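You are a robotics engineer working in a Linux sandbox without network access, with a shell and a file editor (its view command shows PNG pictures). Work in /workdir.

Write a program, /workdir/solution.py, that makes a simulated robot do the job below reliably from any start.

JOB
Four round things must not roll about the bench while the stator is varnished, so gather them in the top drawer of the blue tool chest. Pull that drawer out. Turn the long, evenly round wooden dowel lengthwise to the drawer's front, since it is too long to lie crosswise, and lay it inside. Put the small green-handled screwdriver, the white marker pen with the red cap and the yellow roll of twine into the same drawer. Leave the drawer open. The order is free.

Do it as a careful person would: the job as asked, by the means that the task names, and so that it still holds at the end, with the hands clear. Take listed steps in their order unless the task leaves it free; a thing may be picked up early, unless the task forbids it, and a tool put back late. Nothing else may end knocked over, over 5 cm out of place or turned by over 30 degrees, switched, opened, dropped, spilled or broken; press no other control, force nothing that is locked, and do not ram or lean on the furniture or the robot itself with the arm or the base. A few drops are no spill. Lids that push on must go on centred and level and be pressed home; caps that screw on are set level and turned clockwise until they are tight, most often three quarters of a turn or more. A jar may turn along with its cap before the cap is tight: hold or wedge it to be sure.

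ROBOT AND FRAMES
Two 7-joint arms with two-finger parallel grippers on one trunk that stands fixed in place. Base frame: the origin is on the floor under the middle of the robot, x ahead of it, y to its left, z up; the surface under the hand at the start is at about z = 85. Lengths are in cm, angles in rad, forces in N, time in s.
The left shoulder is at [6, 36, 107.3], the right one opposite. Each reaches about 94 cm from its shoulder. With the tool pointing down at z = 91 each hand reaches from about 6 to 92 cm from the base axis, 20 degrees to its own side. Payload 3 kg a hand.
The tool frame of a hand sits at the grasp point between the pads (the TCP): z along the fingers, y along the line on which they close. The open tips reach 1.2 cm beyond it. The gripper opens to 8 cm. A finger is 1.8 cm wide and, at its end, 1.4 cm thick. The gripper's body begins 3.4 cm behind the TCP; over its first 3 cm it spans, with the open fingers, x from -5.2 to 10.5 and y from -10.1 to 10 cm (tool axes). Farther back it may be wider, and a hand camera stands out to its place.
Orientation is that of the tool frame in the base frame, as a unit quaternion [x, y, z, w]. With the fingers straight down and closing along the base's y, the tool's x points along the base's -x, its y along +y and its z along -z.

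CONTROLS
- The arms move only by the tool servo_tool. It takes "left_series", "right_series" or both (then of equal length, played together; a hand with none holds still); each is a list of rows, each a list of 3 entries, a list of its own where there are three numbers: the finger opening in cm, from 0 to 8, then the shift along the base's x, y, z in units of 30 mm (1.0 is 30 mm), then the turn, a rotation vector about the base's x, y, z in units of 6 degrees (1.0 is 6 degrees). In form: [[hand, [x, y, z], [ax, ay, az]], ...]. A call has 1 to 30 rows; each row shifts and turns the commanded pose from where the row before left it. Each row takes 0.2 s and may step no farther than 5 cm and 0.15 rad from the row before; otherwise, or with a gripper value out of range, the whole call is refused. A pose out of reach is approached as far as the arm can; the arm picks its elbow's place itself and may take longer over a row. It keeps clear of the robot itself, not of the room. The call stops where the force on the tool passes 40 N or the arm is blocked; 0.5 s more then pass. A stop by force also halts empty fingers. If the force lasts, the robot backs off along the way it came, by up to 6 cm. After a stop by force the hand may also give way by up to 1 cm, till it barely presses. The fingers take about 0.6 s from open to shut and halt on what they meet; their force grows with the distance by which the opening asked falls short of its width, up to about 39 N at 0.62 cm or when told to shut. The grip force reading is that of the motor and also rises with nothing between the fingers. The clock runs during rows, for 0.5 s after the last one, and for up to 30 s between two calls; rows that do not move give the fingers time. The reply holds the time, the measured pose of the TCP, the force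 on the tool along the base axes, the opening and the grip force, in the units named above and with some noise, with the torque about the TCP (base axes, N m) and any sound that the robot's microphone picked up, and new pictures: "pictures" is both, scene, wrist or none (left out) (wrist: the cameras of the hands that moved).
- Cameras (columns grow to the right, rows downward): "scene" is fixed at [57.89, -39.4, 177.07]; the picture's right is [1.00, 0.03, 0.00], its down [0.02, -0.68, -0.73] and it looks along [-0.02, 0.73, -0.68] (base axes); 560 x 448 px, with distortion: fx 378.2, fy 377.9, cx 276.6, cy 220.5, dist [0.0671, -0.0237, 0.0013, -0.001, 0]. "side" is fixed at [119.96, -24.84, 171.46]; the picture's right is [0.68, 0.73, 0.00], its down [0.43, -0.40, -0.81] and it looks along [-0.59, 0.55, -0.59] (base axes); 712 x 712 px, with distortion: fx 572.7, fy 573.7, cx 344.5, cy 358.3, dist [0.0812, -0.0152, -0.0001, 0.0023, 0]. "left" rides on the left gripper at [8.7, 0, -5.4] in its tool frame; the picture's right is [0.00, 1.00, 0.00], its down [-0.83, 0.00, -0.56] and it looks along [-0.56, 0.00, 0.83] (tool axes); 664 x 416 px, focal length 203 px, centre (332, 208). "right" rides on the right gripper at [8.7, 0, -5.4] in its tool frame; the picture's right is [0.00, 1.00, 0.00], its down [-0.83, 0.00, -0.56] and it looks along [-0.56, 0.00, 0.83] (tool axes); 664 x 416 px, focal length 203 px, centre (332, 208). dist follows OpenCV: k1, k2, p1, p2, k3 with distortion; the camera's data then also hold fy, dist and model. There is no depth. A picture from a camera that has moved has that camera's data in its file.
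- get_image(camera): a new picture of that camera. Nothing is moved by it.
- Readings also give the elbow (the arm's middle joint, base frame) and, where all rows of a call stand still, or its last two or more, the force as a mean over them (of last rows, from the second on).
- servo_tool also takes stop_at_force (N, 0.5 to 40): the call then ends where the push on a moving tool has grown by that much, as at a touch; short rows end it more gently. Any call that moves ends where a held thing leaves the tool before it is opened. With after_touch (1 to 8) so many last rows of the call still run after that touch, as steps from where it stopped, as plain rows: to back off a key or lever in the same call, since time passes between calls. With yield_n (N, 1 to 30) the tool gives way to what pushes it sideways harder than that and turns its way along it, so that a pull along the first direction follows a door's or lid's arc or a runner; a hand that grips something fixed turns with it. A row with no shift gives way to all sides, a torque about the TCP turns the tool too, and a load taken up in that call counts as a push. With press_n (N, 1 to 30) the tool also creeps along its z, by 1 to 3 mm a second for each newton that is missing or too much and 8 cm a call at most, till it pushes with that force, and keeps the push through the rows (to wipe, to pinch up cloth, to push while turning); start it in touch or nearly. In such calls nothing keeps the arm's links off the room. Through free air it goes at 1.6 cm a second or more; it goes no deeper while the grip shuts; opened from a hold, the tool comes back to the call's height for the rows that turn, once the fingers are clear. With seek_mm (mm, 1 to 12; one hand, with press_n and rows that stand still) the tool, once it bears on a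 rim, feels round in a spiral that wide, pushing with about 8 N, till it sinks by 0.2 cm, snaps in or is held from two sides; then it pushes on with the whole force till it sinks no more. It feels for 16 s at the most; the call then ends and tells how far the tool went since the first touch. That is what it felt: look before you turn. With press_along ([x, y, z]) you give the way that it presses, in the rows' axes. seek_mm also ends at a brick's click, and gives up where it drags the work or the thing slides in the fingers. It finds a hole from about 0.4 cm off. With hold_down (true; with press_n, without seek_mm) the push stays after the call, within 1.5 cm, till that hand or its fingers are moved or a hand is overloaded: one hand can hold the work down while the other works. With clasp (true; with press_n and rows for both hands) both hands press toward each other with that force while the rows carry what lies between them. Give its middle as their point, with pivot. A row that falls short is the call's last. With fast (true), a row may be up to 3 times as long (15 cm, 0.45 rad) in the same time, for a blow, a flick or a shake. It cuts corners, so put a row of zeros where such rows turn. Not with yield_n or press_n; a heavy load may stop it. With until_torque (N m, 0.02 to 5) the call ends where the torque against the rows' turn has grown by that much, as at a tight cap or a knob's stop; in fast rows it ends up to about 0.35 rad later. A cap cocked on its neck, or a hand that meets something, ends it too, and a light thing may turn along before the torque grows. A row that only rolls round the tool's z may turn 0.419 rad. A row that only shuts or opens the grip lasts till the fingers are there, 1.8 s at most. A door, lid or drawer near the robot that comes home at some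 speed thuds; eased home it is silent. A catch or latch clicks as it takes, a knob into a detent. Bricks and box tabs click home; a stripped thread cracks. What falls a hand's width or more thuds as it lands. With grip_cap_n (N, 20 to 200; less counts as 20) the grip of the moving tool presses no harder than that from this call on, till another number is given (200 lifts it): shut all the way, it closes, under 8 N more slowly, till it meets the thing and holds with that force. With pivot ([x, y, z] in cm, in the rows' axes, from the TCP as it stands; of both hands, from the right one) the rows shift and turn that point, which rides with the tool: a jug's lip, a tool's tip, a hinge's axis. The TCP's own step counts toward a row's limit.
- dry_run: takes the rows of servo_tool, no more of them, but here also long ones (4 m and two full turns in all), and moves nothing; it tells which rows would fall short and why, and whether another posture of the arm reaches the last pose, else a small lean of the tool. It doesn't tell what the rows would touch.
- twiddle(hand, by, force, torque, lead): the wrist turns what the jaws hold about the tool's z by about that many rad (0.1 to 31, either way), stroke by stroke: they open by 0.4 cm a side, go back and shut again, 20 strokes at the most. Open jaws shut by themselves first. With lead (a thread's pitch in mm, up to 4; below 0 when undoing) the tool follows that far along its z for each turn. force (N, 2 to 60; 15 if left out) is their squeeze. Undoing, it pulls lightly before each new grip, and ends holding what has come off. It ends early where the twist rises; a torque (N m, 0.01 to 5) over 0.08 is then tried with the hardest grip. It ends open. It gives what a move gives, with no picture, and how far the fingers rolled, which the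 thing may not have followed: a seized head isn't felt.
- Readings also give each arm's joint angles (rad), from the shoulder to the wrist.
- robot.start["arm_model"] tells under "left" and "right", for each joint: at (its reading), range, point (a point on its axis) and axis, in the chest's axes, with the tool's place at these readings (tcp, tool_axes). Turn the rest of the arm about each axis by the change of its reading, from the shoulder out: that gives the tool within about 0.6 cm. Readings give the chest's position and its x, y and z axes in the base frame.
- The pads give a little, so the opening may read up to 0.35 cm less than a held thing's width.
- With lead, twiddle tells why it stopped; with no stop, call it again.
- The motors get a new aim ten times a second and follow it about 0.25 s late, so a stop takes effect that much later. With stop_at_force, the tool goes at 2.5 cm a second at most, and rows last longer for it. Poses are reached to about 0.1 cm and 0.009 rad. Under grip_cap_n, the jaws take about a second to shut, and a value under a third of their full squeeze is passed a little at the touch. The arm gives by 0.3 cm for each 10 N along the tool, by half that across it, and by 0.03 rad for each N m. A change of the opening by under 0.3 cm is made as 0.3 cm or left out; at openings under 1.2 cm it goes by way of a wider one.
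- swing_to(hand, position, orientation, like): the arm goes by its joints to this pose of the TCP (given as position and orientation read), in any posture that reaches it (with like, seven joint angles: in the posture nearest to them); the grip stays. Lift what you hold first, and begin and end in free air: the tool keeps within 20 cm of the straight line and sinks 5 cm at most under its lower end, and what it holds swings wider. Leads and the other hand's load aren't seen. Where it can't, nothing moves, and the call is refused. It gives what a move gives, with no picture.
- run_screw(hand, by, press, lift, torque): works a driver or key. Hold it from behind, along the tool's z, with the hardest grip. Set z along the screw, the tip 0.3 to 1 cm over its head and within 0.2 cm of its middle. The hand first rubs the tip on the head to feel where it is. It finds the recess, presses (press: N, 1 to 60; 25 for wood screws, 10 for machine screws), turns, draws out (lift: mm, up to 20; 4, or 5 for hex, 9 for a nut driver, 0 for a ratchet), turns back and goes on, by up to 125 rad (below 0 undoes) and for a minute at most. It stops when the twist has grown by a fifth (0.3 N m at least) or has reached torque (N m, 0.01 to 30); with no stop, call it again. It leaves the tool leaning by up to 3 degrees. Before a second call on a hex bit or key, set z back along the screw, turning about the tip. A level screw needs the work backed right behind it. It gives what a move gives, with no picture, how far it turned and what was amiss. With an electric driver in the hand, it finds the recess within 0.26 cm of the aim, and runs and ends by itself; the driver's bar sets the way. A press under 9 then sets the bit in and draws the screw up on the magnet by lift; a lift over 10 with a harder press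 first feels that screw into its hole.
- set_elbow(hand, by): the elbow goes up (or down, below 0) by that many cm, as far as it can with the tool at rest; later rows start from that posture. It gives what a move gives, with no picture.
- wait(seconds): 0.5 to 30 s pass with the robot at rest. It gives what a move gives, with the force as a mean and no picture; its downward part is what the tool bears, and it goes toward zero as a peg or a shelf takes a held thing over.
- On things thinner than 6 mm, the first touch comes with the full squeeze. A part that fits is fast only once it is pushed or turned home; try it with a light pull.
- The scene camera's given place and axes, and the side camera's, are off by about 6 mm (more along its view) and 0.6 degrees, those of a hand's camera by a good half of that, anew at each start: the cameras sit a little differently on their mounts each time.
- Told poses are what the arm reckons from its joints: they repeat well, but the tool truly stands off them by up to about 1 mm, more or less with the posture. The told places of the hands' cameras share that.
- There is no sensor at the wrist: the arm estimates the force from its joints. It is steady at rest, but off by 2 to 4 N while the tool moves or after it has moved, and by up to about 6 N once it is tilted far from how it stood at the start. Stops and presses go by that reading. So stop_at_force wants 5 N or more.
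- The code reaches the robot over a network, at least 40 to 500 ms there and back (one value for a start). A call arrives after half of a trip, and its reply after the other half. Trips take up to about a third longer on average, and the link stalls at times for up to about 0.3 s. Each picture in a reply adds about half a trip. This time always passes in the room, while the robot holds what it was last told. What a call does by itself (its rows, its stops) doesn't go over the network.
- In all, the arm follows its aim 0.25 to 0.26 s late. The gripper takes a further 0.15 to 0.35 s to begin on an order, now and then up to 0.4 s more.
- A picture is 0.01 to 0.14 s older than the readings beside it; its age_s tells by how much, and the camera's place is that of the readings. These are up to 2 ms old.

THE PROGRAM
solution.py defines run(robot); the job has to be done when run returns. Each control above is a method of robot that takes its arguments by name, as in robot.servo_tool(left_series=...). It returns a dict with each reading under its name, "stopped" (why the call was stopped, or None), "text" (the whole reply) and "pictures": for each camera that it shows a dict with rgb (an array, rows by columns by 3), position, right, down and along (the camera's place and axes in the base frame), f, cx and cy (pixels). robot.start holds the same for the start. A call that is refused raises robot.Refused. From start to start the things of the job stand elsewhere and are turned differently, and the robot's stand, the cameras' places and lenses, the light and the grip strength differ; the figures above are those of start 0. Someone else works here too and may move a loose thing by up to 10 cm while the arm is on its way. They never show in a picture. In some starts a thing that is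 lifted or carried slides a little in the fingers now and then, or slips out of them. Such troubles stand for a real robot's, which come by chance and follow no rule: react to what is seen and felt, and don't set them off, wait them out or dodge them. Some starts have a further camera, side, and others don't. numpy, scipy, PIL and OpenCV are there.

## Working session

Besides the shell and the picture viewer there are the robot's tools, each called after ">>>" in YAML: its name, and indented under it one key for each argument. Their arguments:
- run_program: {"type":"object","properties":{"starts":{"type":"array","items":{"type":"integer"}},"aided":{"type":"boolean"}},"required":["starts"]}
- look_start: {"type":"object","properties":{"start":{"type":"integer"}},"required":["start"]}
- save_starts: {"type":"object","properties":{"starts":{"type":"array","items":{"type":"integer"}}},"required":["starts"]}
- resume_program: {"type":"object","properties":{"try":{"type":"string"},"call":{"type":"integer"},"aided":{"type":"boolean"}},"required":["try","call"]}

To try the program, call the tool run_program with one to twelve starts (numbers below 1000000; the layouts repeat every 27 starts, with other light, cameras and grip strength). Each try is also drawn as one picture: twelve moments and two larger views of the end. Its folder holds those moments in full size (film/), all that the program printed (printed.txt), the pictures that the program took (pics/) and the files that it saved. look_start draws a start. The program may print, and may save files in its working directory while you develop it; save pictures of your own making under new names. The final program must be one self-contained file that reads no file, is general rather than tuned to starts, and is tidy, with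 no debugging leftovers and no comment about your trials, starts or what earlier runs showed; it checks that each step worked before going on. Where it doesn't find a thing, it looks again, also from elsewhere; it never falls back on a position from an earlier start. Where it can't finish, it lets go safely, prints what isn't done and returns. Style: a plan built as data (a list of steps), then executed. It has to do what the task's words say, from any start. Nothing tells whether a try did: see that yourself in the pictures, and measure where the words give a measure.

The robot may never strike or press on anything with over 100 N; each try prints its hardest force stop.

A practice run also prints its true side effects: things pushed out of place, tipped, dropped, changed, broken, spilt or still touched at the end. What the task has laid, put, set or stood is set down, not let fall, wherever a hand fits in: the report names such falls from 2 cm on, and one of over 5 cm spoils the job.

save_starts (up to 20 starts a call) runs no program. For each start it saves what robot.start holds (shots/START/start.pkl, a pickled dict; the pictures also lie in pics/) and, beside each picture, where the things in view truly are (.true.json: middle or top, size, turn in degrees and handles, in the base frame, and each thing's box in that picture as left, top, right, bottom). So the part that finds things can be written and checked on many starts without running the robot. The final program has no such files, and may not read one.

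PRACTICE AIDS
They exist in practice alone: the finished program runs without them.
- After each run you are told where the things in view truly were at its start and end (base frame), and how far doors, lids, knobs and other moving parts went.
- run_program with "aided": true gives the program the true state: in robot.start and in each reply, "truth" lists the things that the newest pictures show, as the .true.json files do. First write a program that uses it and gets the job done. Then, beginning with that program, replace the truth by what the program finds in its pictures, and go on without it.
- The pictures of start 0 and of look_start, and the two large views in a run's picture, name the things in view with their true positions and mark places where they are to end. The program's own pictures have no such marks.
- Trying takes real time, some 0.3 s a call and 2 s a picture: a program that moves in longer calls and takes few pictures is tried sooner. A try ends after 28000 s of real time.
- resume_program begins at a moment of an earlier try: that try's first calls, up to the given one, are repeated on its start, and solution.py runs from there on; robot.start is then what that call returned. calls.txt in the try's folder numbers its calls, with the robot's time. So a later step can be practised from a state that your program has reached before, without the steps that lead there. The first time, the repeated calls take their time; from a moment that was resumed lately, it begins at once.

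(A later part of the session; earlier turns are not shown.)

```bash
cd /workdir/dev && cat p2_find.py p3_arm.py
```

```text
# ---------------------------------------------------------------- finding things

def climb(score, steps, rounds=5):
    """The offsets, one for each step, that score best on ever finer lattices. score rates rows of offsets."""
    steps = np.array(steps, float)
    lattice = np.array(list(product(range(-2, 3), repeat=len(steps))))
    lattice = lattice[np.argsort(np.abs(lattice).sum(axis=1), kind="stable")]
    best = np.zeros(len(steps))
    for level in range(rounds):
        tries = best + lattice * steps * 0.55 ** level
        best = tries[np.argmax(score(tries))]
    return best


def overhead(views, colour, grid, z):
    """A map of the colour at height z, as the mean over the views that show each cell."""
    points = grid.points(z)
    total, count = np.zeros(grid.shape, np.float32), np.full(grid.shape, 1e-3, np.float32)
    for view in views:
        values, seen = view.sample(view.likeness(colour), points)
        total += values * seen
        count += seen
    return total / count


def best_matches(views, grid, z, stencil, count):
    """Places and angles where the stencil, a list of (colour, weight, level points), fits best."""
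    maps = {colour: overhead(views, colour, grid, z) for colour in {entry[0] for entry in stencil}}
    half = int(max(np.linalg.norm(points, axis=1).max() for _, _, points in stencil) / grid.cell) + 2
    angles = np.radians(np.arange(0, 360, 6))
    scores = np.zeros((len(angles),) + grid.shape, np.float32)
    for score, angle in zip(scores, angles):
        axes = np.array([heading(angle), heading(angle + np.pi / 2)]) @ grid.axes.T / grid.cell
        for colour, image in maps.items():
            kernel = np.zeros((2 * half + 1,) * 2, np.float32)
            for _, weight, points in (entry for entry in stencil if entry[0] == colour):
                np.add.at(kernel, tuple(np.round(points @ axes + half).astype(int).T), weight / len(points))
            score += cv2.filter2D(image, -1, kernel, borderType=cv2.BORDER_CONSTANT)
    best, matches = scores.max(axis=0), []
    for _ in range(count):
        cell = np.unravel_index(best.argmax(), best.shape)
        matches.append((grid.point(cell, z), angles[scores[:, cell[0], cell[1]].argmax()]))
        best[np.linalg.norm(grid.points(z) - matches[-1][0], axis=-1) < 5] = -9
    return matches


def patch(xs, ys):
    return np.array(list(product(xs, ys)), float)


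def seen_mean(views, colour, points_for):
    """Per row of points, the mean likeness where they are in view, and the largest share that one view shows."""
    total = count = share = 0
    for view in views:
        values, seen = view.sample(view.likeness(colour), points_for(view))
        total, count = total + (values * seen).sum(axis=1), count + seen.sum(axis=1)
        share = np.maximum(share, seen.mean(axis=1))
    return (total + 0.5) / (count + 1), share


@dataclass(frozen=True)
class Kind:
    """A round thing: parts are (from, to, radius, colour) along its axis, grips the stretch to hold it by."""
    name: str
    parts: tuple
    grips: tuple
    best_grip: float
    two_ended: bool = False

    @property
    def radius(self):
        return max(part[2] for part in self.parts)

    @property
    def half_length(self):
        return self.parts[-1][1]

    def radius_at(self, t):
        return max(r for lo, hi, r, _ in self.parts if lo - 0.6 <= t <= hi + 0.6)

    @lru_cache(maxsize=None)
    def skin(self):
        """Points on its surface, with z along its axis."""
        return np.array([r * heading(angle) + t * UP for lo, hi, r, _ in self.parts
                         for t in np.linspace(lo, hi, int(hi - lo) + 2) for angle in np.radians(range(0, 360, 30))])


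DOWEL = Kind("wooden dowel", ((-12.45, 12.45, 1.38, "wood"),), (-5.0, 5.0), 0.0, two_ended=True)
TWINE = Kind("roll of twine", ((-3.9, 3.9, 2.75, "yellow"),), (-1.5, 1.5), 0.0, two_ended=True)
MARKER = Kind("marker pen", ((-6.75, -6.0, 0.9, "red"), (-6.0, 2.0, 0.9, "white"), (2.1, 6.75, 0.93, "red")),
              (-4.0, 4.0), 0.3)
SCREWDRIVER = Kind("screwdriver", ((-9.15, -4.2, 1.05, "green"), (-4.2, -1.8, 0.75, "green"),
                                   (-1.8, 9.15, 0.25, None)), (-7.5, -4.5), -5.5)


@dataclass(frozen=True, eq=False)
class Thing:
    """Where a thing of some kind is, and how well the pictures agreed with that."""
    kind: Kind
    middle: np.ndarray
    axis: np.ndarray
    fit: float = 0.0

    def at(self, t):
        return self.middle + t * self.axis

    def reversed(self):
        return replace(self, axis=-self.axis)

    def moved(self, shift, rotation):
        return replace(self, middle=shift + rotation @ self.middle, axis=rotation @ self.axis)

    def skin(self):
        return self.middle + self.kind.skin() @ frame(self.axis, UP + 0.01).T

    def distance(self, points):
        """Signed distance from its surface."""
        offset = points - self.middle
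        along = offset @ self.axis
        off_axis = np.linalg.norm(offset - along[..., None] * self.axis, axis=-1)
        flat = np.stack([along, off_axis], axis=-1)
        return np.min([box_distance(flat, ((lo, hi), (-r, r))) for lo, hi, r, _ in self.kind.parts], axis=0)

    def offset_from(self, other):
        """How far its ends are from those of another sighting."""
        tip = self.kind.half_length
        ways = (self, self.reversed()) if self.kind.two_ended else (self,)
        return min(max(np.linalg.norm(way.at(t) - other.at(t)) for t in (-tip, tip)) for way in ways)


def outline_points(view, middles, axes, layout):
    """Points laid over a cylinder as the view shows it. Rows of layout: along, across, overhang of an end's disc."""
    on_axis = middles[:, None] + layout[:, :1] * axes[:, None]
    rays = on_axis - view.position
    across = np.cross(axes[:, None], rays)
    depth = np.linalg.norm(across, axis=-1, keepdims=True)
    slant = np.abs((rays * axes[:, None]).sum(axis=-1, keepdims=True)) / depth
    return on_axis + layout[:, 1:2] * across / depth + layout[:, 2:] * slant * axes[:, None]


def colour_fit(kind, views, middles, axes):
    """For each pose: how well the colours inside and just outside the outline agree, and the share in view."""
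    coloured = [part for part in kind.parts if part[3]]
    fit, in_view, length = 0, 0, sum(hi - lo for lo, hi, _, _ in coloured)

    def mean(colour, layout):
        return seen_mean(views, colour, lambda view: outline_points(view, middles, axes, np.array(layout)))

    for lo, hi, r, colour in coloured:
        along = np.linspace(lo + 0.25, hi - 0.25, int((hi - lo) / 0.8) + 2)
        inside, share = mean(colour, [(t, k * r, 0) for t in along for k in (-0.85, -0.55, 0.55, 0.85)])
        outside = 0.0
        if colour != "white":
            outside = mean(colour, [(t, k * (r + d), 0) for t in along for k in (-1, 1) for d in (0.15, 0.4, 0.7)])[0]
        fit = fit + (inside - outside) * (hi - lo) / length
        in_view = in_view + share * (hi - lo) / length
    for (lo, hi, r, colour), way in ((coloured[0], -1), (coloured[-1], 1)):
        end = hi if way > 0 else lo
        inside, outside = (mean(colour, [(end + sign * way * d, k * r, way * r * np.sqrt(1 - k * k))
                                         for d in (0.1, 0.3, 0.55) for k in (-0.5, 0, 0.5)])[0] for sign in (-1, 1))
        fit = fit + 0.2 * (inside - outside)
    return fit / 1.4, in_view


def shaft_fit(kind, views, middles, axes):
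    """For each pose: how clearly a thin line runs where the bare steel part should be."""
    lo, hi = kind.parts[-1][:2]
    along, across = np.linspace(lo + 0.5, hi - 0.5, 24), (-0.6, -0.45, -0.15, 0, 0.15, 0.45, 0.6)
    layout = np.array([(t, d, 0) for t in along for d in across])
    total, count = 0, 0
    for view in views:
        values, seen = view.sample(np.log(view.grey() + 20), outline_points(view, middles, axes, layout))
        values, seen = values.reshape(-1, 24, 7), seen.reshape(-1, 24, 7).all(axis=2)
        steps = [values[..., 2:5] - values[..., side].mean(axis=2, keepdims=True) for side in ([0, 1], [5, 6])]
        sums = [(step * seen[..., None]).sum(axis=1) for step in steps]
        total = total + np.sqrt(np.maximum(sums[0] * sums[1], 0)).mean(axis=1)
        count = count + seen.sum(axis=1)
    return np.tanh(total / (count + 6) / 0.2)


def refine(thing, views, moves):
    """Fit the thing to the views. moves are (shift, rotation vector) steps; turns are about its best grip."""
    kind = thing.kind
    shifts, spins = (np.array([move[i] for move in moves], float) for i in (0, 1))

    def poses(offsets):
        axes = Rotation.from_rotvec(offsets @ spins).apply(thing.axis)
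        return thing.at(kind.best_grip) + offsets @ shifts - kind.best_grip * axes, axes

    def score(offsets):
        fit, in_view = colour_fit(kind, views, *poses(offsets))
        fit = fit * np.minimum(1, in_view / 0.5)
        if kind.parts[-1][3] is None:
            fit = 0.85 * fit + 0.25 * shaft_fit(kind, views, *poses(offsets))
        return fit

    best = climb(score, np.ones(len(moves)))[None]
    middles, axes = poses(best)
    return Thing(kind, middles[0], axes[0], float(score(best)[0]))


def refine_lying(thing, views):
    none = np.zeros(3)
    spin = 0.9 / max(thing.kind.half_length, 6)
    return refine(thing, views, [(0.5 * thing.axis, none), (0.35 * np.cross(UP, thing.axis), none),
                                 (none, 0.6 * spin * UP)])


def find_thing(kind, views, grid, floor_z):
    """The best sighting of the thing lying at the height floor_z within the grid, however poor."""
    stencil = []
    for lo, hi, r, colour in kind.parts:
        if colour:
            along = np.arange(lo + 0.2, hi, 0.25)
            stencil.append((colour, hi - lo, patch(along, np.linspace(-0.7 * r, 0.7 * r, 5))))
            stencil.append((colour, (lo - hi) * (0.2 if colour == "white" else 1),
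                            patch(along, [k * (r + d) for k in (-1, 1) for d in (0.7, 1.1, 1.5)])))
    coloured = [part for part in kind.parts if part[3]]
    pivot = (coloured[0][0] + coloured[-1][1]) / 2
    for (lo, hi, r, colour), way in ((coloured[0], -1), (coloured[-1], 1)):
        beyond = (hi if way > 0 else lo) + way * np.array([1.2, 1.6, 2.0])
        stencil.append((colour, -2.0, patch(beyond, np.linspace(-0.7 * r, 0.7 * r, 5))))
    stencil = [(colour, weight, points - [pivot, 0]) for colour, weight, points in stencil]
    sightings = []
    for place, angle in best_matches(views, grid, floor_z + kind.radius, stencil, 3):
        for offset in (0, np.pi / 2) if kind is TWINE else (0,) if kind.two_ended else (0, np.pi):
            axis = heading(angle + offset)
            sightings.append(refine_lying(Thing(kind, place - pivot * axis, axis), views))
    return refine_lying(max(sightings, key=lambda thing: thing.fit), views)


@dataclass(frozen=True, eq=False)
class Chest:
    """The tool chest. Its own axes: out of its front, along the front, up; from the foot of the front's middle."""
    origin: np.ndarray
    angle: float
    drawn: float = 0.0
    fit: float = 0.0

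    HALF_WIDTH, DEPTH, HEIGHT, RIM = 24.5, 22.5, 30.0, 0.8
    PULL_REACH, PULL_HALF_WIDTH, PULL_TOP, PULL_HEIGHT, PULL_SPACING = 3.75, 19.8, 25.8, 2.45, 5.6
    TRAVEL, PANEL, PANEL_TOP, FLOOR, INNER_HALF_WIDTH, INNER_DEPTH = 17.5, 1.8, 26.1, 22.0, 21.0, 20.0

    @property
    def axes(self):
        return turn(UP, self.angle)

    @property
    def out(self):
        return heading(self.angle)

    @property
    def side(self):
        return heading(self.angle + np.pi / 2)

    @property
    def front_wall(self):
        return self.drawn - self.PANEL

    @property
    def floor_z(self):
        return self.origin[2] + self.FLOOR

    def world(self, *point):
        return self.origin + self.axes @ np.array(point, float)

    def local(self, points):
        return (points - self.origin) @ self.axes

    def boxes(self):
        """Its solid parts in its own axes, the top drawer's floor last."""
        wide, inner, pull, low = self.HALF_WIDTH, self.INNER_HALF_WIDTH, self.PULL_HALF_WIDTH, self.FLOOR - 1.8
        back = self.front_wall - self.INNER_DEPTH
        return [((-self.DEPTH, 0), (-wide, wide), (self.PANEL_TOP, self.HEIGHT)),
                ((-self.DEPTH, back), (-wide, wide), (0, self.HEIGHT)),
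                ((-self.DEPTH, 0), (inner, wide), (0, self.HEIGHT)),
                ((-self.DEPTH, 0), (-wide, -inner), (0, self.HEIGHT)),
                ((-self.DEPTH, self.PULL_REACH), (-wide, wide), (0, low)),
                ((self.front_wall, self.drawn), (-23, 23), (low, self.PANEL_TOP)),
                ((self.drawn, self.drawn + self.PULL_REACH), (-pull, pull), (low + 3, self.PULL_TOP)),
                ((back, self.drawn), (inner, 23), (low, self.PANEL_TOP - 0.5)),
                ((back, self.drawn), (-23, -inner), (low, self.PANEL_TOP - 0.5)),
                ((back, self.drawn), (-23, 23), (low, self.FLOOR))]

    def distance(self, points, floor=True):
        """Signed distance from the chest and its top drawer, with or without the drawer's floor."""
        local = self.local(points)
        return np.min([box_distance(local, box) for box in self.boxes()[:None if floor else -1]], axis=0)

    def holds(self, thing):
        ends = self.local(np.array([thing.at(way * thing.kind.half_length) for way in (-1, 1)]))
        return bool((np.abs(ends[:, 1]) < self.INNER_HALF_WIDTH + 1).all() and (ends[:, 0] < self.front_wall + 1).all())


def fit_chest(chest, views, marks, steps):
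    """Shift and turn the chest till its marks, (colour, weight, points in its own axes), agree with the views."""
    def score(offsets):
        turns = Rotation.from_rotvec((chest.angle + offsets[:, 2:]) * UP).as_matrix()
        origins = chest.origin + offsets[:, :2] @ chest.axes.T[:2]
        total = 0
        for colour, weight, points in marks:
            placed = origins[:, None] + np.einsum("nij,pj->npi", turns, np.array(points, float))
            total = total + weight * seen_mean(views, colour, lambda view: placed)[0]
        return total / sum(weight for _, weight, _ in marks if weight > 0)

    best = climb(score, steps, 6)
    return replace(chest, origin=chest.world(best[0], best[1], 0), angle=chest.angle + best[2],
                   fit=float(score(best[None])[0]))


def find_chest(views, seen_from):
    """Roughly where the chest is: a dark top in a blue rim, with its front toward seen_from."""
    c = Chest
    half_depth, across = c.DEPTH / 2 - c.RIM / 2, c.HALF_WIDTH - c.RIM / 2
    rim = np.vstack([patch((-half_depth, half_depth), np.linspace(-across, across, 40)),
                     patch(np.linspace(-half_depth, half_depth, 25), (-across, across))])
    mat = patch(np.linspace(2 - half_depth, half_depth - 2, 10), np.linspace(2 - across, across - 2, 20))
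    stencil = [("blue", 1.0, rim), ("dark", 1.0, mat), ("blue", -1.0, mat)]
    marks = [(colour, weight, [(x - c.DEPTH / 2, y, c.HEIGHT) for x, y in points]) for colour, weight, points in stencil]
    pulls = [(c.PULL_REACH - 0.4, y, c.PULL_TOP - 0.5 - k * c.PULL_SPACING) for y in range(-18, 19, 3) for k in range(3)]
    sightings = []
    for place, angle in best_matches(views, Grid((65, 20), (65, 100), 1.0), BENCH_Z + c.HEIGHT, stencil, 3):
        facing = angle if heading(angle) @ (seen_from - place) > 0 else angle + np.pi
        guess = Chest(at_height(place + heading(facing) * c.DEPTH / 2, BENCH_Z), facing)
        guess = fit_chest(guess, views, marks, (1.0, 1.0, 0.035))
        in_front = [view for view in views if guess.local(view.position)[0] > 10] or views
        sightings.append(fit_chest(guess, in_front, marks + [("metal", 0.7, pulls), ("blue", -0.7, pulls)],
                                   (0.01, 0.01, 0.001)))
    return max(sightings, key=lambda chest: chest.fit)


def measure_chest(chest, views):
    """The chest's exact place, from the edges of its blue rim and front in views from above and in front."""
    c = Chest
    across, deep, high = np.linspace(-21, 21, 29), np.linspace(3 - c.DEPTH, -1, 12), range(4, 29, 2)
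    for reach, steps in ((2.0, (0.8, 1.5, 0.025)), (0.6, (0.2, 0.3, 0.006))):
        marks = []
        for way in (1, -1):
            widths = way * reach * np.array([0.1, 0.3, 0.55, 1.0])
            sides = [k * (c.HALF_WIDTH - d) for d in widths for k in (-1, 1)]
            marks += [("blue", way, [(d - c.RIM, y, c.HEIGHT) for d in widths for y in across]),
                      ("blue", way / 2, [(x, y, c.HEIGHT) for y in sides for x in deep]),
                      ("blue", way / 2, [(0, y, z) for y in sides for z in high])]
        chest = fit_chest(chest, views, marks, steps)
    return chest


def measure_drawer(chest, views):
    """The chest with how far its top drawer is out, from the blue top edge of the drawer's front."""
    drawn = np.arange(3.0, Chest.TRAVEL + 2, 0.1)
    marks = [(1.0, -0.9 + np.array([-0.6, -0.3, 0, 0.3, 0.6])), (-0.5, np.array([0.3, 0.6, 0.9])),
             (-0.5, -Chest.PANEL - np.array([0.3, 0.6, 0.9]))]
    score = 0
    for weight, offsets in marks:
        points = np.array([chest.world(d, y, Chest.PANEL_TOP - 0.1) for d in offsets for y in range(-18, 19, 2)])
        placed = points + drawn[:, None, None] * chest.out
        score = score + weight * seen_mean(views, "blue", lambda view: placed)[0]
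    return replace(chest, drawn=float(drawn[score > score.max() - 0.03].mean()) if score.max() > 0.4 else 0.0)



# ---------------------------------------------------------------- moving

class Arm:
    """One arm, moved along straight lines from pose to pose."""

    TWIST_RANGE = np.radians([-196, 106])
    WRIST_RANGE = np.array([22.0, 70.0])

    def __init__(self, robot, side):
        self.robot, self.side = robot, side
        self.shoulder = np.array([6.0, 36.0 if side == "left" else -36.0, 107.3])
        self.opening = WIDE_OPEN
        self.mounting_error = np.zeros(6)
        self.read(robot.start)

    def read(self, reply):
        self.reply = reply
        self.pose = Pose(np.array(reply[f"{self.side}_position"], float),
                         Rotation.from_quat(reply[f"{self.side}_orientation"]).as_matrix())
        self.gap = float(reply[f"{self.side}_finger_gap"])

    def twist(self, pose):
        """The camera's side of the hand, as an angle from the way back to the shoulder."""
        middle = self.TWIST_RANGE.mean()
        return wrap(bearing(pose.axes[:, 0]) - bearing(self.shoulder - pose.position) - middle) + middle

    def wrist(self, pose):
        """About where the forearm ends."""
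        joint = pose.backed(21.0).position
        return joint + 8.8 * frame(pose.axes[:, 2], self.shoulder - joint)[:, 0]

    def slack(self, pose):
        """How far the pose is within the arm's limits: 1 is well within, below 0 is beyond."""
        twist, stretch = self.twist(pose), np.linalg.norm(self.wrist(pose) - self.shoulder)
        return min(1, (twist - self.TWIST_RANGE[0]) / 0.3, (self.TWIST_RANGE[1] - twist) / 0.3,
                   (stretch - self.WRIST_RANGE[0]) / 3, (self.WRIST_RANGE[1] - stretch) / 3)

    def within_reach(self, pose, margin=3.0):
        """The pose, shifted level toward or away from the shoulder till it is that far within reach."""
        inward = unit(at_height(self.shoulder - pose.position, 0))
        for _ in range(20):
            stretch = np.linalg.norm(self.wrist(pose) - self.shoulder)
            pose = pose.shifted(inward * (stretch - np.clip(stretch, *(self.WRIST_RANGE + [margin, -margin]))))
        return pose

    def spheres(self, pose):
        """Centres and radii of spheres round the wrist and the forearm."""
        wrist = self.wrist(pose)
        centres = [pose.backed(d).position for d in (15, 19, 23, 27)]
        centres += [wrist + d * unit(self.shoulder + 10 * UP - wrist) for d in (0, 7, 14)]
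        return np.array(centres), np.array([4.8] * 4 + [7.0] * 3)

    def between(self, path, step, angle_step):
        """The path in small steps, turning the way round that the wrist allows."""
        poses = [path[0]]
        for a, b in zip(path, path[1:]):
            yaw = self.twist(b) - self.twist(a) + wrap(bearing(self.shoulder - b.position)
                                                       - bearing(self.shoulder - a.position))
            tilt, shift = turn_between(a.axes, turn(UP, -yaw) @ b.axes), b.position - a.position
            count = int(max(np.linalg.norm(shift) / step, (abs(yaw) + np.linalg.norm(tilt)) / angle_step)) + 1
            poses += [Pose(a.position + t * shift, turn(UP, t * yaw) @ turn(tilt, t) @ a.axes)
                      for t in np.arange(1, count + 1) / count]
        return poses

    def rows(self, path, step, angle_step):
        poses = self.between([self.pose, *path], step, angle_step)
        return [[self.opening, ((b.position - a.position) / 3).tolist(),
                 (np.degrees(turn_between(a.axes, b.axes)) / 6).tolist()] for a, b in zip(poses, poses[1:])]

    def play(self, rows, **options):
        """Run the rows; False if they were stopped."""
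        for first in range(0, len(rows), 30):
            self.read(self.robot.servo_tool(**{f"{self.side}_series": rows[first:first + 30]}, **options))
            if self.reply["stopped"]:
                return False
            if any("out of reach" in reading for reading in self.reply):
                raise Trouble(f"a pose is out of the {self.side} arm's reach")
        return True

    def move(self, *path, step=4.0):
        """Go through free air."""
        if not self.play(self.rows(path, step, 0.035 * step)):
            raise Trouble(f"the {self.side} arm was stopped: {self.reply['stopped']}")
        if not self.pose.near(path[-1], 1.5, 0.1):
            raise Trouble(f"the {self.side} arm did not reach its pose")

    def feel(self, *path, force=6.0, step=0.4):
        """Go slowly, till the end of the path or a touch; True on a touch."""
        return not self.play(self.rows(path, step, 0.06 * step), stop_at_force=force)

    def grip(self, opening, **options):
        self.opening = float(np.clip(opening, 0, WIDE_OPEN))
        self.play([[self.opening, [0, 0, 0], [0, 0, 0]]] * 3, **options)

    def look(self):
        picture = self.robot.get_image(camera=self.side)["pictures"][self.side]
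        return View(picture, self.gap, self.mounting_error)

    def look_from(self, pose):
        self.opening = WIDE_OPEN
        self.move(self.within_reach(pose))
        return self.look()
```

```bash
cd /workdir/dev && cat p4_plan.py p5_job.py
```

```text
# ---------------------------------------------------------------- choosing grasps and places

LEAST_CLEARANCE = 0.35
RELEASE_PLAY = 0.8
REGRASP_COST = 6.0


def cheapest(candidates, *surcharges, limit=np.inf):
    """Yield (cost, item) from the cheapest on. Each surcharge is asked only when needed; None rules an item out."""
    heap = [(cost, order, 0, item) for order, (cost, item) in enumerate(candidates)]
    heapq.heapify(heap)
    while heap and heap[0][0] < limit:
        cost, order, stage, item = heapq.heappop(heap)
        if stage == len(surcharges):
            yield cost, item
        elif (extra := surcharges[stage](item)) is not None:
            heapq.heappush(heap, (cost + extra, order, stage + 1, item))


def tightness(clearance, wanted, weight):
    return None if clearance < LEAST_CLEARANCE else weight * max(0.0, 1 - clearance / wanted) ** 2


@dataclass(frozen=True)
class Grasp:
    """A way to take a thing: where along it, with the camera toward which end, and how the hand is turned."""
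    along: float
    way: int
    pitch: float
    roll: float
    skew: float
    play: float
    run_up: float

    def opening(self, kind):
        width = (2 * kind.radius_at(self.along) + 1.8 * abs(np.sin(self.skew))) / np.cos(self.skew)
        return round(min(WIDE_OPEN, width + self.play), 1)

    def pose(self, thing, floor_z):
        """The pose that reaches as far round the thing as the floor lets the fingertips."""
        lengthwise = self.way * turn(UP, self.skew) @ thing.axis
        axes = turn(lengthwise, self.roll) @ pointing_down(lengthwise, self.pitch)
        pose = Pose(thing.at(self.along), axes)
        lowest = pose.world(finger_points(self.opening(thing.kind)))[:, 2].min()
        return pose.backed(max(0.3, (floor_z + 0.2 - lowest) / -axes[2, 2]))

    def held(self, thing, pose):
        """The thing in tool axes once the fingers have shut on it."""
        return pose.take(replace(thing, axis=turn(UP, self.skew) @ thing.axis,
                                 middle=thing.at(self.along) - self.along * turn(UP, self.skew) @ thing.axis))


def grasp_candidates(kind):
    places = kind.best_grip + np.array([0, -1, 1, -2, 2, -3.5, 3.5, -5, 5, 7.5, 10, 12.5])
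    for along, way, pitch, roll, skew, play, run_up in product(
            places[np.abs(places) < kind.half_length - 1], (-1, 1), np.radians([0, -15, 15, -30, 30, -45, 45]),
            np.radians([0, -12, 12, -24, 24]), np.radians([0, -18, 18, -35, 35]), (3.0, 1.6), (7.0, 18.0)):
        cost = 0.4 * abs(along - kind.best_grip) + 4 * abs(pitch) + 6 * abs(roll) + 7 * abs(skew)
        cost += 0.8 * (play < 2) + 0.3 * (run_up > 10) + 6 * (not kind.grips[0] <= along <= kind.grips[1])
        if cost < 16 and not (skew and kind is TWINE):
            yield cost, Grasp(along, way, pitch, roll, skew, play, run_up)


@dataclass(frozen=True)
class Spot:
    """Where a thing is meant to lie in the drawer: how far behind the front wall, and where along it."""
    behind: float
    along: float
    lengthwise: bool


SPOTS = {SCREWDRIVER: Spot(10.0, -17.0, False), MARKER: Spot(7.8, -12.3, False),
         TWINE: Spot(11.0, -6.3, False), DOWEL: Spot(4.7, 6.5, True)}


def lying_in_drawer(kind, chest, behind, along, angle):
    return Thing(kind, chest.world(chest.front_wall - behind, along, Chest.FLOOR + kind.radius),
                 heading(chest.angle + angle))


class Planner:
    """Chooses paths that keep the hand and its load clear of what is known to be there."""

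    def __init__(self, arm, chest, relief, others, bad_poses):
        self.arm, self.chest, self.relief, self.others, self.bad_poses = arm, chest, relief, others, bad_poses
        self.place_costs = {}

    def distance(self, points):
        """Distance from all but the floors. Flat clutter counts as soft: it is only worth avoiding."""
        distance = self.relief.distance(points) - 0.3
        low = points[:, 2] < BENCH_Z + 3.2
        distance[low] = np.maximum(distance[low] + 1.2, LEAST_CLEARANCE)
        for thing in self.others:
            near = np.abs(points[:, 2] - thing.middle[2]) < thing.kind.radius + 3
            distance[near] = np.minimum(distance[near], thing.distance(points[near]))
        return np.minimum(distance, self.chest_distance(points))

    def chest_distance(self, points):
        distance = self.chest.local(points)[:, 0] - self.chest.drawn - Chest.PULL_REACH
        near = distance < 10
        if near.any():
            distance[near] = self.chest.distance(points[near], floor=False)
        return distance

    def clearance(self, poses, opening, held=None, distance=None):
        """The least distance of the hand, the wrist and the load from anything, over the poses."""
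        distance = distance or self.distance
        shape = np.vstack([BODY_POINTS, finger_points(opening)] + ([held.skin()] if held else []))
        least = np.inf
        for pose in poses:
            centres, radii = self.arm.spheres(pose)
            points = pose.world(shape)
            least = min(least, distance(points).min(), (distance(centres) - radii).min(),
                        points[:len(BODY_POINTS), 2].min() - BENCH_Z)
            if least < LEAST_CLEARANCE:
                break
        return least

    def strain(self, path):
        """The cost of coming near the arm's limits or near a pose that has failed before."""
        slack = min(self.arm.slack(pose) for pose in path)
        if slack < 0:
            return None
        return 1.5 * (1 - slack) + 4 * sum(path[0].near(bad, 1.3, 0.2) for bad in self.bad_poses)

    def way_up(self, pose, held, run_up):
        """From a pose at the bench to the carrying height, round the open drawer if that is overhead."""
        path = [pose, pose.backed(run_up)]
        local = self.chest.local(path[-1].world(np.vstack([BODY_POINTS, held.skin()])))
        beneath = (np.abs(local[:, 1]) < Chest.HALF_WIDTH + 2) & (local[:, 2] < Chest.PANEL_TOP + 2)
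        outward = self.chest.drawn + Chest.PULL_REACH + 2.5 - local[beneath, 0].min(initial=np.inf)
        if outward > 0:
            path.append(path[-1].shifted(outward * self.chest.out))
        path.append(path[-1].at_height(max(path[-1].position[2], BENCH_Z + 25)))
        return path + [self.arm.within_reach(path[-1].at_height(CARRY_Z))]

    def grasp_path(self, thing, grasp, floor_z):
        """The path from the grasp up to the carrying height, and the thing as it will be held."""
        pose = grasp.pose(thing, floor_z)
        held = grasp.held(thing, pose)
        if floor_z > BENCH_Z + 1:
            return [pose, pose.backed(grasp.run_up), pose.backed(grasp.run_up).at_height(CARRY_Z)], held
        return self.way_up(pose, held, grasp.run_up), held

    def grasp_cost(self, thing, grasp, floor_z):
        pose = grasp.pose(thing, floor_z)
        if np.linalg.norm(thing.at(grasp.along) - pose.position) > 0.85 or self.arm.slack(pose) < 0:
            return None
        if thing.distance(pose.world(BODY_POINTS)).min() < LEAST_CLEARANCE:
            return None
        return tightness(self.clearance([pose], grasp.opening(thing.kind)), 2.0, 9)

    def lifting_cost(self, thing, grasp, floor_z):
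        path, held = self.grasp_path(thing, grasp, floor_z)
        poses, opening = self.arm.between(path, 4.0, 0.2), grasp.opening(thing.kind)
        if min(self.clearance(poses[1:2], opening), self.clearance(poses[2:], opening, held)) < LEAST_CLEARANCE:
            return None
        return self.strain(path)

    def stowing_cost(self, thing, grasp, floor_z):
        """What it costs to get the thing into the drawer once it is held that way."""
        key = (grasp.along, grasp.way, grasp.pitch)
        if key not in self.place_costs:
            self.place_costs[key] = REGRASP_COST
            if thing.kind.grips[0] <= grasp.along <= thing.kind.grips[1]:
                held = grasp.held(thing, grasp.pose(thing, floor_z))
                self.place_costs[key] = next(self.drawer_paths(held, REGRASP_COST), (REGRASP_COST,))[0]
        return self.place_costs[key]

    def grasp(self, thing, floor_z):
        """The best grasp, and whether the thing can go from it straight into the drawer."""
        surcharges = [partial(cost, thing, floor_z=floor_z)
                      for cost in (self.grasp_cost, self.stowing_cost, self.lifting_cost)]
        for _, grasp in cheapest(grasp_candidates(thing.kind), *surcharges):
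            return grasp, self.stowing_cost(thing, grasp, floor_z) < REGRASP_COST
        raise Trouble(f"there is no room to grasp the {thing.kind.name}")

    @staticmethod
    def laying_pose(held, middle, axis, roll=0.0):
        """The pose of the hand that lays the thing level at that place."""
        axes = turn(axis, roll) @ frame(axis, -UP) @ frame(held.axis, UP).T
        return Pose(middle - axes @ held.middle, axes)

    def way_in(self, pose, held):
        """From a pose on the drawer's floor back up. An end that goes under the chest's top slides in first."""
        path = [pose, pose.shifted(0.9 * UP)]
        thing = path[-1].carry(held)
        way = -1 if thing.axis @ self.chest.out > 0 else 1
        inward, nose = way * thing.axis, thing.at(way * thing.kind.half_length)
        under, slope = 1.1 - self.chest.local(nose)[0], -inward @ self.chest.out
        if under > 0.4 and slope > 0.5:
            dip = thing.kind.radius - thing.kind.radius_at(way * thing.kind.half_length)
            for tilt, back in ((0.29, 0.6), (0.37, under / slope)):
                tilted = path[1].turned(turn(np.cross(UP, inward), tilt), nose)
                path.append(tilted.shifted(-back * inward - dip * UP))
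        return path + [path[-1].at_height(CARRY_Z + path[-1].position[2] - path[1].position[2])]

    def drawer_paths(self, held, limit=20.0):
        """Yield (cost, path from the drawer's floor upward) for the ways to lay the held thing in the drawer."""
        kind, chest, spot = held.kind, self.chest, SPOTS[held.kind]
        opening = round(2 * kind.radius + RELEASE_PLAY, 1)
        reserved = [lying_in_drawer(thing.kind, chest, SPOTS[thing.kind].behind, SPOTS[thing.kind].along,
                                    np.pi / (2 if SPOTS[thing.kind].lengthwise else 1))
                    for thing in self.others if thing.middle[2] < chest.floor_z]

        def path_for(behind, along, angle, roll):
            thing = lying_in_drawer(kind, chest, behind, along, angle)
            return self.way_in(self.laying_pose(held, thing.middle, thing.axis, roll), held)

        def path_cost(path, distance):
            clearance = self.clearance(path[:1], opening, held, distance)
            if clearance >= LEAST_CLEARANCE:
                poses = self.arm.between(path[1:-1], 1.5, 0.1) + path[-1:]
                clearance = min(clearance, self.clearance(poses, opening - RELEASE_PLAY, held, distance))
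            if path[0].world(finger_points(opening))[:, 2].min() < chest.floor_z - 0.3:
                return None
            return tightness(clearance, 1.0, 8)

        @lru_cache(maxsize=None)
        def cost_in_empty_drawer(behind, angle, roll):
            return path_cost(path_for(behind, 0.0, angle, roll), self.chest_distance)

        @lru_cache(maxsize=None)
        def cost_of_room(behind, along, angle):
            skin = lying_in_drawer(kind, chest, behind, along, angle).skin()
            if any(thing.distance(skin).min() < LEAST_CLEARANCE for thing in self.others):
                return None
            return sum(4 * np.clip(0.7 - thing.distance(skin).min(), 0, 1) for thing in reserved)

        def cost_among_contents(place):
            path = path_for(*place)
            strain = self.strain(path)
            cost = None if strain is None else path_cost(path, self.distance)
            return None if cost is None else strain + cost - cost_in_empty_drawer(place[0], *place[2:])

        candidates = []
        for angle, roll in product(np.radians(range(0, 360, 10)), (0.0, -0.17, 0.17) if kind is TWINE else (0.0,)):
            askew = np.arcsin(abs(np.cos(angle) if spot.lengthwise else np.sin(angle)))
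            if not spot.lengthwise or askew < 0.2:
                deep, wide = kind.half_length * np.abs(heading(angle)[:2])
                depths, places = spot.behind + np.arange(-16, 16, 0.4), spot.along + np.arange(-35, 35, 0.7)
                for behind, along in product(depths[(depths > deep + 0.4) & (depths < Chest.INNER_DEPTH - deep - 0.4)],
                                             places[np.abs(places) < Chest.INNER_HALF_WIDTH - wide - 1.4]):
                    cost = 0.3 * abs(behind - spot.behind) + 0.25 * abs(along - spot.along)
                    candidates.append((cost + (12 if spot.lengthwise else 3) * askew + 5 * abs(roll),
                                       (behind, along, angle, roll)))
        for cost, place in cheapest(candidates, lambda place: cost_in_empty_drawer(place[0], *place[2:]),
                                    lambda place: cost_of_room(*place[:3]), cost_among_contents, limit=limit):
            yield cost, path_for(*place)

    def bench_path(self, held, found_at):
        """The path from a free place of the bench upward, for laying the thing where it is easy to take anew."""
        kind = held.kind
        easy = Grasp(kind.best_grip, -1, 0.0, 0.0, 0.0, 3.0, 7.0)
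        opening = easy.opening(kind)

        def path_for(thing):
            return self.way_up(self.laying_pose(held, thing.middle, thing.axis), held, 7.0)

        def cost(thing):
            path = path_for(thing)
            costs = [self.strain(path), self.strain([easy.pose(thing, BENCH_Z)]),
                     self.grasp_cost(thing, easy, BENCH_Z)]
            if None not in costs:
                costs.append(tightness(self.clearance(self.arm.between(path, 4.0, 0.2), opening, held), 4.0, 9))
            return None if None in costs else sum(costs)

        candidates = []
        for share, along, angle in product(np.arange(0.1, 0.8, 0.1), (-24, -8, 8, 24), np.radians(range(0, 360, 20))):
            middle = at_height(found_at + share * (self.chest.world(0, along, 0) - found_at), BENCH_Z + kind.radius)
            candidates.append((abs(share - 0.35), Thing(kind, middle, heading(angle))))
        for _, thing in cheapest(candidates, cost):
            return path_for(thing)
        raise Trouble(f"there is no free place to put the {kind.name} down")


# ---------------------------------------------------------------- the job

# Where the hand stands to survey the bench (x, y), and which way its camera looks (degrees).
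SURVEY = [(44, 44, 45), (42, 33, 15), (40, 22, 0), (41, 11, 0), (38, 0, -10), (39, -10, -20), (36, -20, -30),
          (45, -17, -35), (52, -8, -60), (57, 3, -90), (60, 14, -135), (60, 26, -170), (56, 36, -150)]
SURVEY_Z = BENCH_Z + 39.0
RIGHT_ARM_PARKED = np.array([20.0, -58.0, 138.0])
BENCH_AREA = Grid((60, 15), (42, 65), 0.4)
CLEAR_FIT = 0.5


class Job:
    """The robot, what it has seen so far, and the actions that the plan is made of."""

    def __init__(self, robot):
        self.robot = robot
        self.arm, self.idle_arm = Arm(robot, "left"), Arm(robot, "right")
        self.relief = self.chest = self.held = self.taken_from = None
        self.chest_measured = False
        self.on_bench, self.in_drawer = {}, {}
        self.way_out, self.bad_poses = [], []

    def planner(self, kind):
        others = [thing for things in (self.on_bench, self.in_drawer) for thing in things.values()
                  if thing.kind is not kind]
        return Planner(self.arm, self.chest, self.relief, others, self.bad_poses)

    # ---- looking

    def survey(self):
        """Look over the whole bench for its relief, the chest and the things that are not yet in the drawer."""
        arm = self.arm
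        views = [arm.look_from(Pose(np.array([x, y, SURVEY_Z]), pointing_down(-heading(np.radians(degrees)))))
                 for x, y, degrees in SURVEY]
        if not self.chest_measured:
            arm.mounting_error = calibrate(views)
            views = [View(view.picture, view.gap, arm.mounting_error) for view in views]
            fixed = [View(self.robot.get_image(camera=name)["pictures"][name])
                     for name in self.robot.start["pictures"] if name in ("scene", "side")]
            self.chest = find_chest(fixed + views, np.mean([view.position for view in views], axis=0))
        views = [view.past(self.chest) for view in views]
        relief = Relief(views)
        relief.leave_out(self.chest, 4.0)
        for kind in SPOTS:
            if kind not in self.in_drawer:
                self.on_bench[kind] = thing = find_thing(kind, views, BENCH_AREA, BENCH_Z)
                if thing.fit > CLEAR_FIT:
                    relief.leave_out(thing, 1.2 + 0.5 * kind.radius)
        self.relief = relief

    def look_at_chest(self, spots):
        """Views down onto the chest from spots given in its own axes."""
        return [self.arm.look_from(Pose(self.chest.world(*spot), pointing_down(self.chest.out))) for spot in spots]

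    def measure(self):
        chest = measure_chest(self.chest, self.look_at_chest([(22, -4, 42), (14, -16, 46), (12, 2, 42)]))
        if chest.fit < 0.35:
            self.relief = None
            raise Trouble("the tool chest was not seen clearly")
        self.chest, self.chest_measured = chest, True

    def inspect_drawer(self):
        """See how far the drawer is out and what lies in it."""
        views = self.look_at_chest([(9, -13, 40), (9, 1, 39)])
        drawn = measure_drawer(self.chest, views).drawn
        if abs(drawn - self.chest.drawn) > 1:
            self.chest = replace(self.chest, drawn=min(drawn, Chest.TRAVEL))
        chest = self.chest
        floor = Grid(chest.world(chest.front_wall - 9, 0, 0), (9, Chest.INNER_HALF_WIDTH), 0.3, chest.angle)
        sightings = [find_thing(kind, views, floor, chest.floor_z) for kind in SPOTS]
        self.in_drawer = {thing.kind: thing for thing in sightings if thing.fit > CLEAR_FIT and chest.holds(thing)}
        for kind in self.in_drawer:
            self.on_bench.pop(kind, None)

    def sight_near(self, kind, place):
        """The thing as seen from above that place, from one side or another; None if it is not there."""
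        toward_shoulder = unit(at_height(self.arm.shoulder - place, 0))
        for side, back in ((toward_shoulder, 4), (self.chest.out, 10)):
            view = self.arm.look_from(Pose(at_height(place + back * side, CARRY_Z), pointing_down(side)))
            thing = find_thing(kind, [view.past(self.chest)], Grid(place, (18, 18), 0.3), BENCH_Z)
            if thing.fit > CLEAR_FIT:
                self.on_bench[kind] = thing
                return thing
        return None

    def sight(self, kind):
        thing = kind in self.on_bench and self.sight_near(kind, self.on_bench[kind].middle)
        if not thing:
            self.survey()
            thing = self.sight_near(kind, self.on_bench[kind].middle)
        if not thing:
            raise Trouble(f"the {kind.name} was not found")
        return thing

    # ---- acting

    def park(self):
        self.idle_arm.move(Pose(RIGHT_ARM_PARKED, self.idle_arm.pose.axes))

    def leave(self):
        """Go back up into free air along the way that was noted on coming."""
        while self.way_out:
            self.arm.move(self.way_out[0], step=2.0)
            self.way_out.pop(0)

    def open_drawer(self):
        arm, chest = self.arm, self.chest
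        on_pull = Pose(chest.world(chest.drawn + Chest.PULL_REACH - 0.5, 0, Chest.PULL_TOP - Chest.PULL_HEIGHT / 2),
                       frame(-chest.out, -chest.side))
        turning = arm.within_reach(on_pull.backed(Chest.TRAVEL - chest.drawn + 6).at_height(CARRY_Z + 3), 20)
        upright = Pose(turning.position, pointing_down(-chest.side))
        arm.opening = Chest.PULL_HEIGHT + 1.7
        arm.move(upright, turning, on_pull.backed(9), on_pull.backed(4))
        self.way_out = [on_pull.backed(9), turning, upright]
        if arm.feel(on_pull, force=8):
            self.chest_measured = False
            raise Trouble("the fingers met something in front of the pull")
        start = arm.pose
        arm.grip(0)
        gripped = abs(arm.gap - Chest.PULL_HEIGHT) < 0.6
        if gripped and arm.play(arm.rows([start.backed(Chest.TRAVEL - chest.drawn - 0.8)], 0.5, 0.1),
                                stop_at_force=25, yield_n=8):
            arm.feel(arm.pose.backed(2.0), force=8, step=0.15)
        pulled = (arm.pose.position - start.position) @ chest.out
        self.chest = replace(chest, drawn=min(Chest.TRAVEL, chest.drawn + pulled))
        arm.grip(Chest.PULL_HEIGHT + 1.7)
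        self.way_out = [arm.pose.backed(5), turning, upright]
        self.leave()
        self.inspect_drawer()

    def pick(self, kind):
        """Take the thing up. True if it is held so that it can go straight into the drawer."""
        arm, thing = self.arm, self.sight(kind)
        planner = self.planner(kind)
        grasp, direct = planner.grasp(thing, BENCH_Z)
        path, _ = planner.grasp_path(thing, grasp, BENCH_Z)
        arm.opening = grasp.opening(kind)
        arm.move(path[-1])
        self.way_out = path[2:]
        if arm.feel(*path[-2:0:-1], force=12, step=1.0):
            self.bad_poses.append(path[0])
            raise Trouble(f"the hand met something on its way to the {kind.name}")
        seen = refine_lying(thing, [arm.look()])
        if seen.fit < 0.4 or seen.offset_from(thing) > 1.3:
            raise Trouble(f"the {kind.name} has moved")
        seen = replace(seen, middle=seen.at(0.6 * (thing.middle - seen.middle) @ seen.axis))
        path, _ = planner.grasp_path(seen, grasp, BENCH_Z)
        self.way_out = path[1:]
        if arm.feel(path[0].backed(5), path[0]):
            if not arm.pose.near(path[0], 0.6, 0.1):
                self.bad_poses.append(path[0])
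                raise Trouble(f"the fingers met something beside the {kind.name}")
            arm.move(arm.pose.shifted(0.2 * UP))
        held = grasp.held(seen, arm.pose)
        arm.grip(0)
        if abs(arm.gap - 2 * kind.radius_at(grasp.along)) > 0.7:
            arm.grip(grasp.opening(kind))
            raise Trouble(f"the fingers missed the {kind.name}")
        self.held, self.taken_from = held, seen.middle
        self.look_at_load()
        self.leave()
        self.look_at_load()
        return direct

    def look_at_load(self):
        arm = self.arm
        thing, none = arm.pose.carry(self.held), np.zeros(3)
        refine(thing, [arm.look()], [(0.6 * thing.axis, none), (none, 0.06 * arm.pose.axes[:, 1])])

    def lay(self, path):
        """Follow the path down till the held thing lies on its floor, let go and rise."""
        arm, width = self.arm, 2 * self.held.kind.radius
        arm.move(path[-1], step=2.5)
        self.way_out = path[2:]
        if arm.feel(*path[-2:0:-1], path[0].shifted(0.7 * UP), force=8):
            self.bad_poses.append(path[0])
            raise Trouble(f"the {self.held.kind.name} met something on its way down")
        arm.feel(path[0].shifted(-0.8 * UP), force=5, step=0.12)
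        self.look_at_load()
        arm.grip(width + RELEASE_PLAY)
        self.held = None
        self.way_out = [arm.pose.shifted(4 * UP), arm.pose.at_height(CARRY_Z)]
        self.leave()

    def stow(self, kind):
        for _ in range(3):
            if self.held or self.pick(kind):
                break
            path = self.planner(kind).bench_path(self.held, self.taken_from)
            self.on_bench[kind] = path[0].carry(self.held)
            self.lay(path)
        _, path = next(self.planner(kind).drawer_paths(self.held))
        self.arm.move(path[-1], step=2.5)
        self.look_at_load()
        self.lay(path)
        self.inspect_drawer()

    def recover(self):
        if self.held and self.arm.gap < 0.2:
            self.on_bench[self.held.kind] = replace(self.held, middle=at_height(self.arm.pose.position, BENCH_Z))
            self.held = None
            self.leave()
            self.inspect_drawer()
        self.leave()


def run(robot):
    job = Job(robot)
    job.park()
    job.survey()
    job.measure()
    job.open_drawer()
    for kind in SPOTS:
        for _ in range(4):
            try:
                if kind not in job.in_drawer:
                    job.stow(kind)
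            except Trouble as trouble:
                print(trouble)
                job.recover()
```

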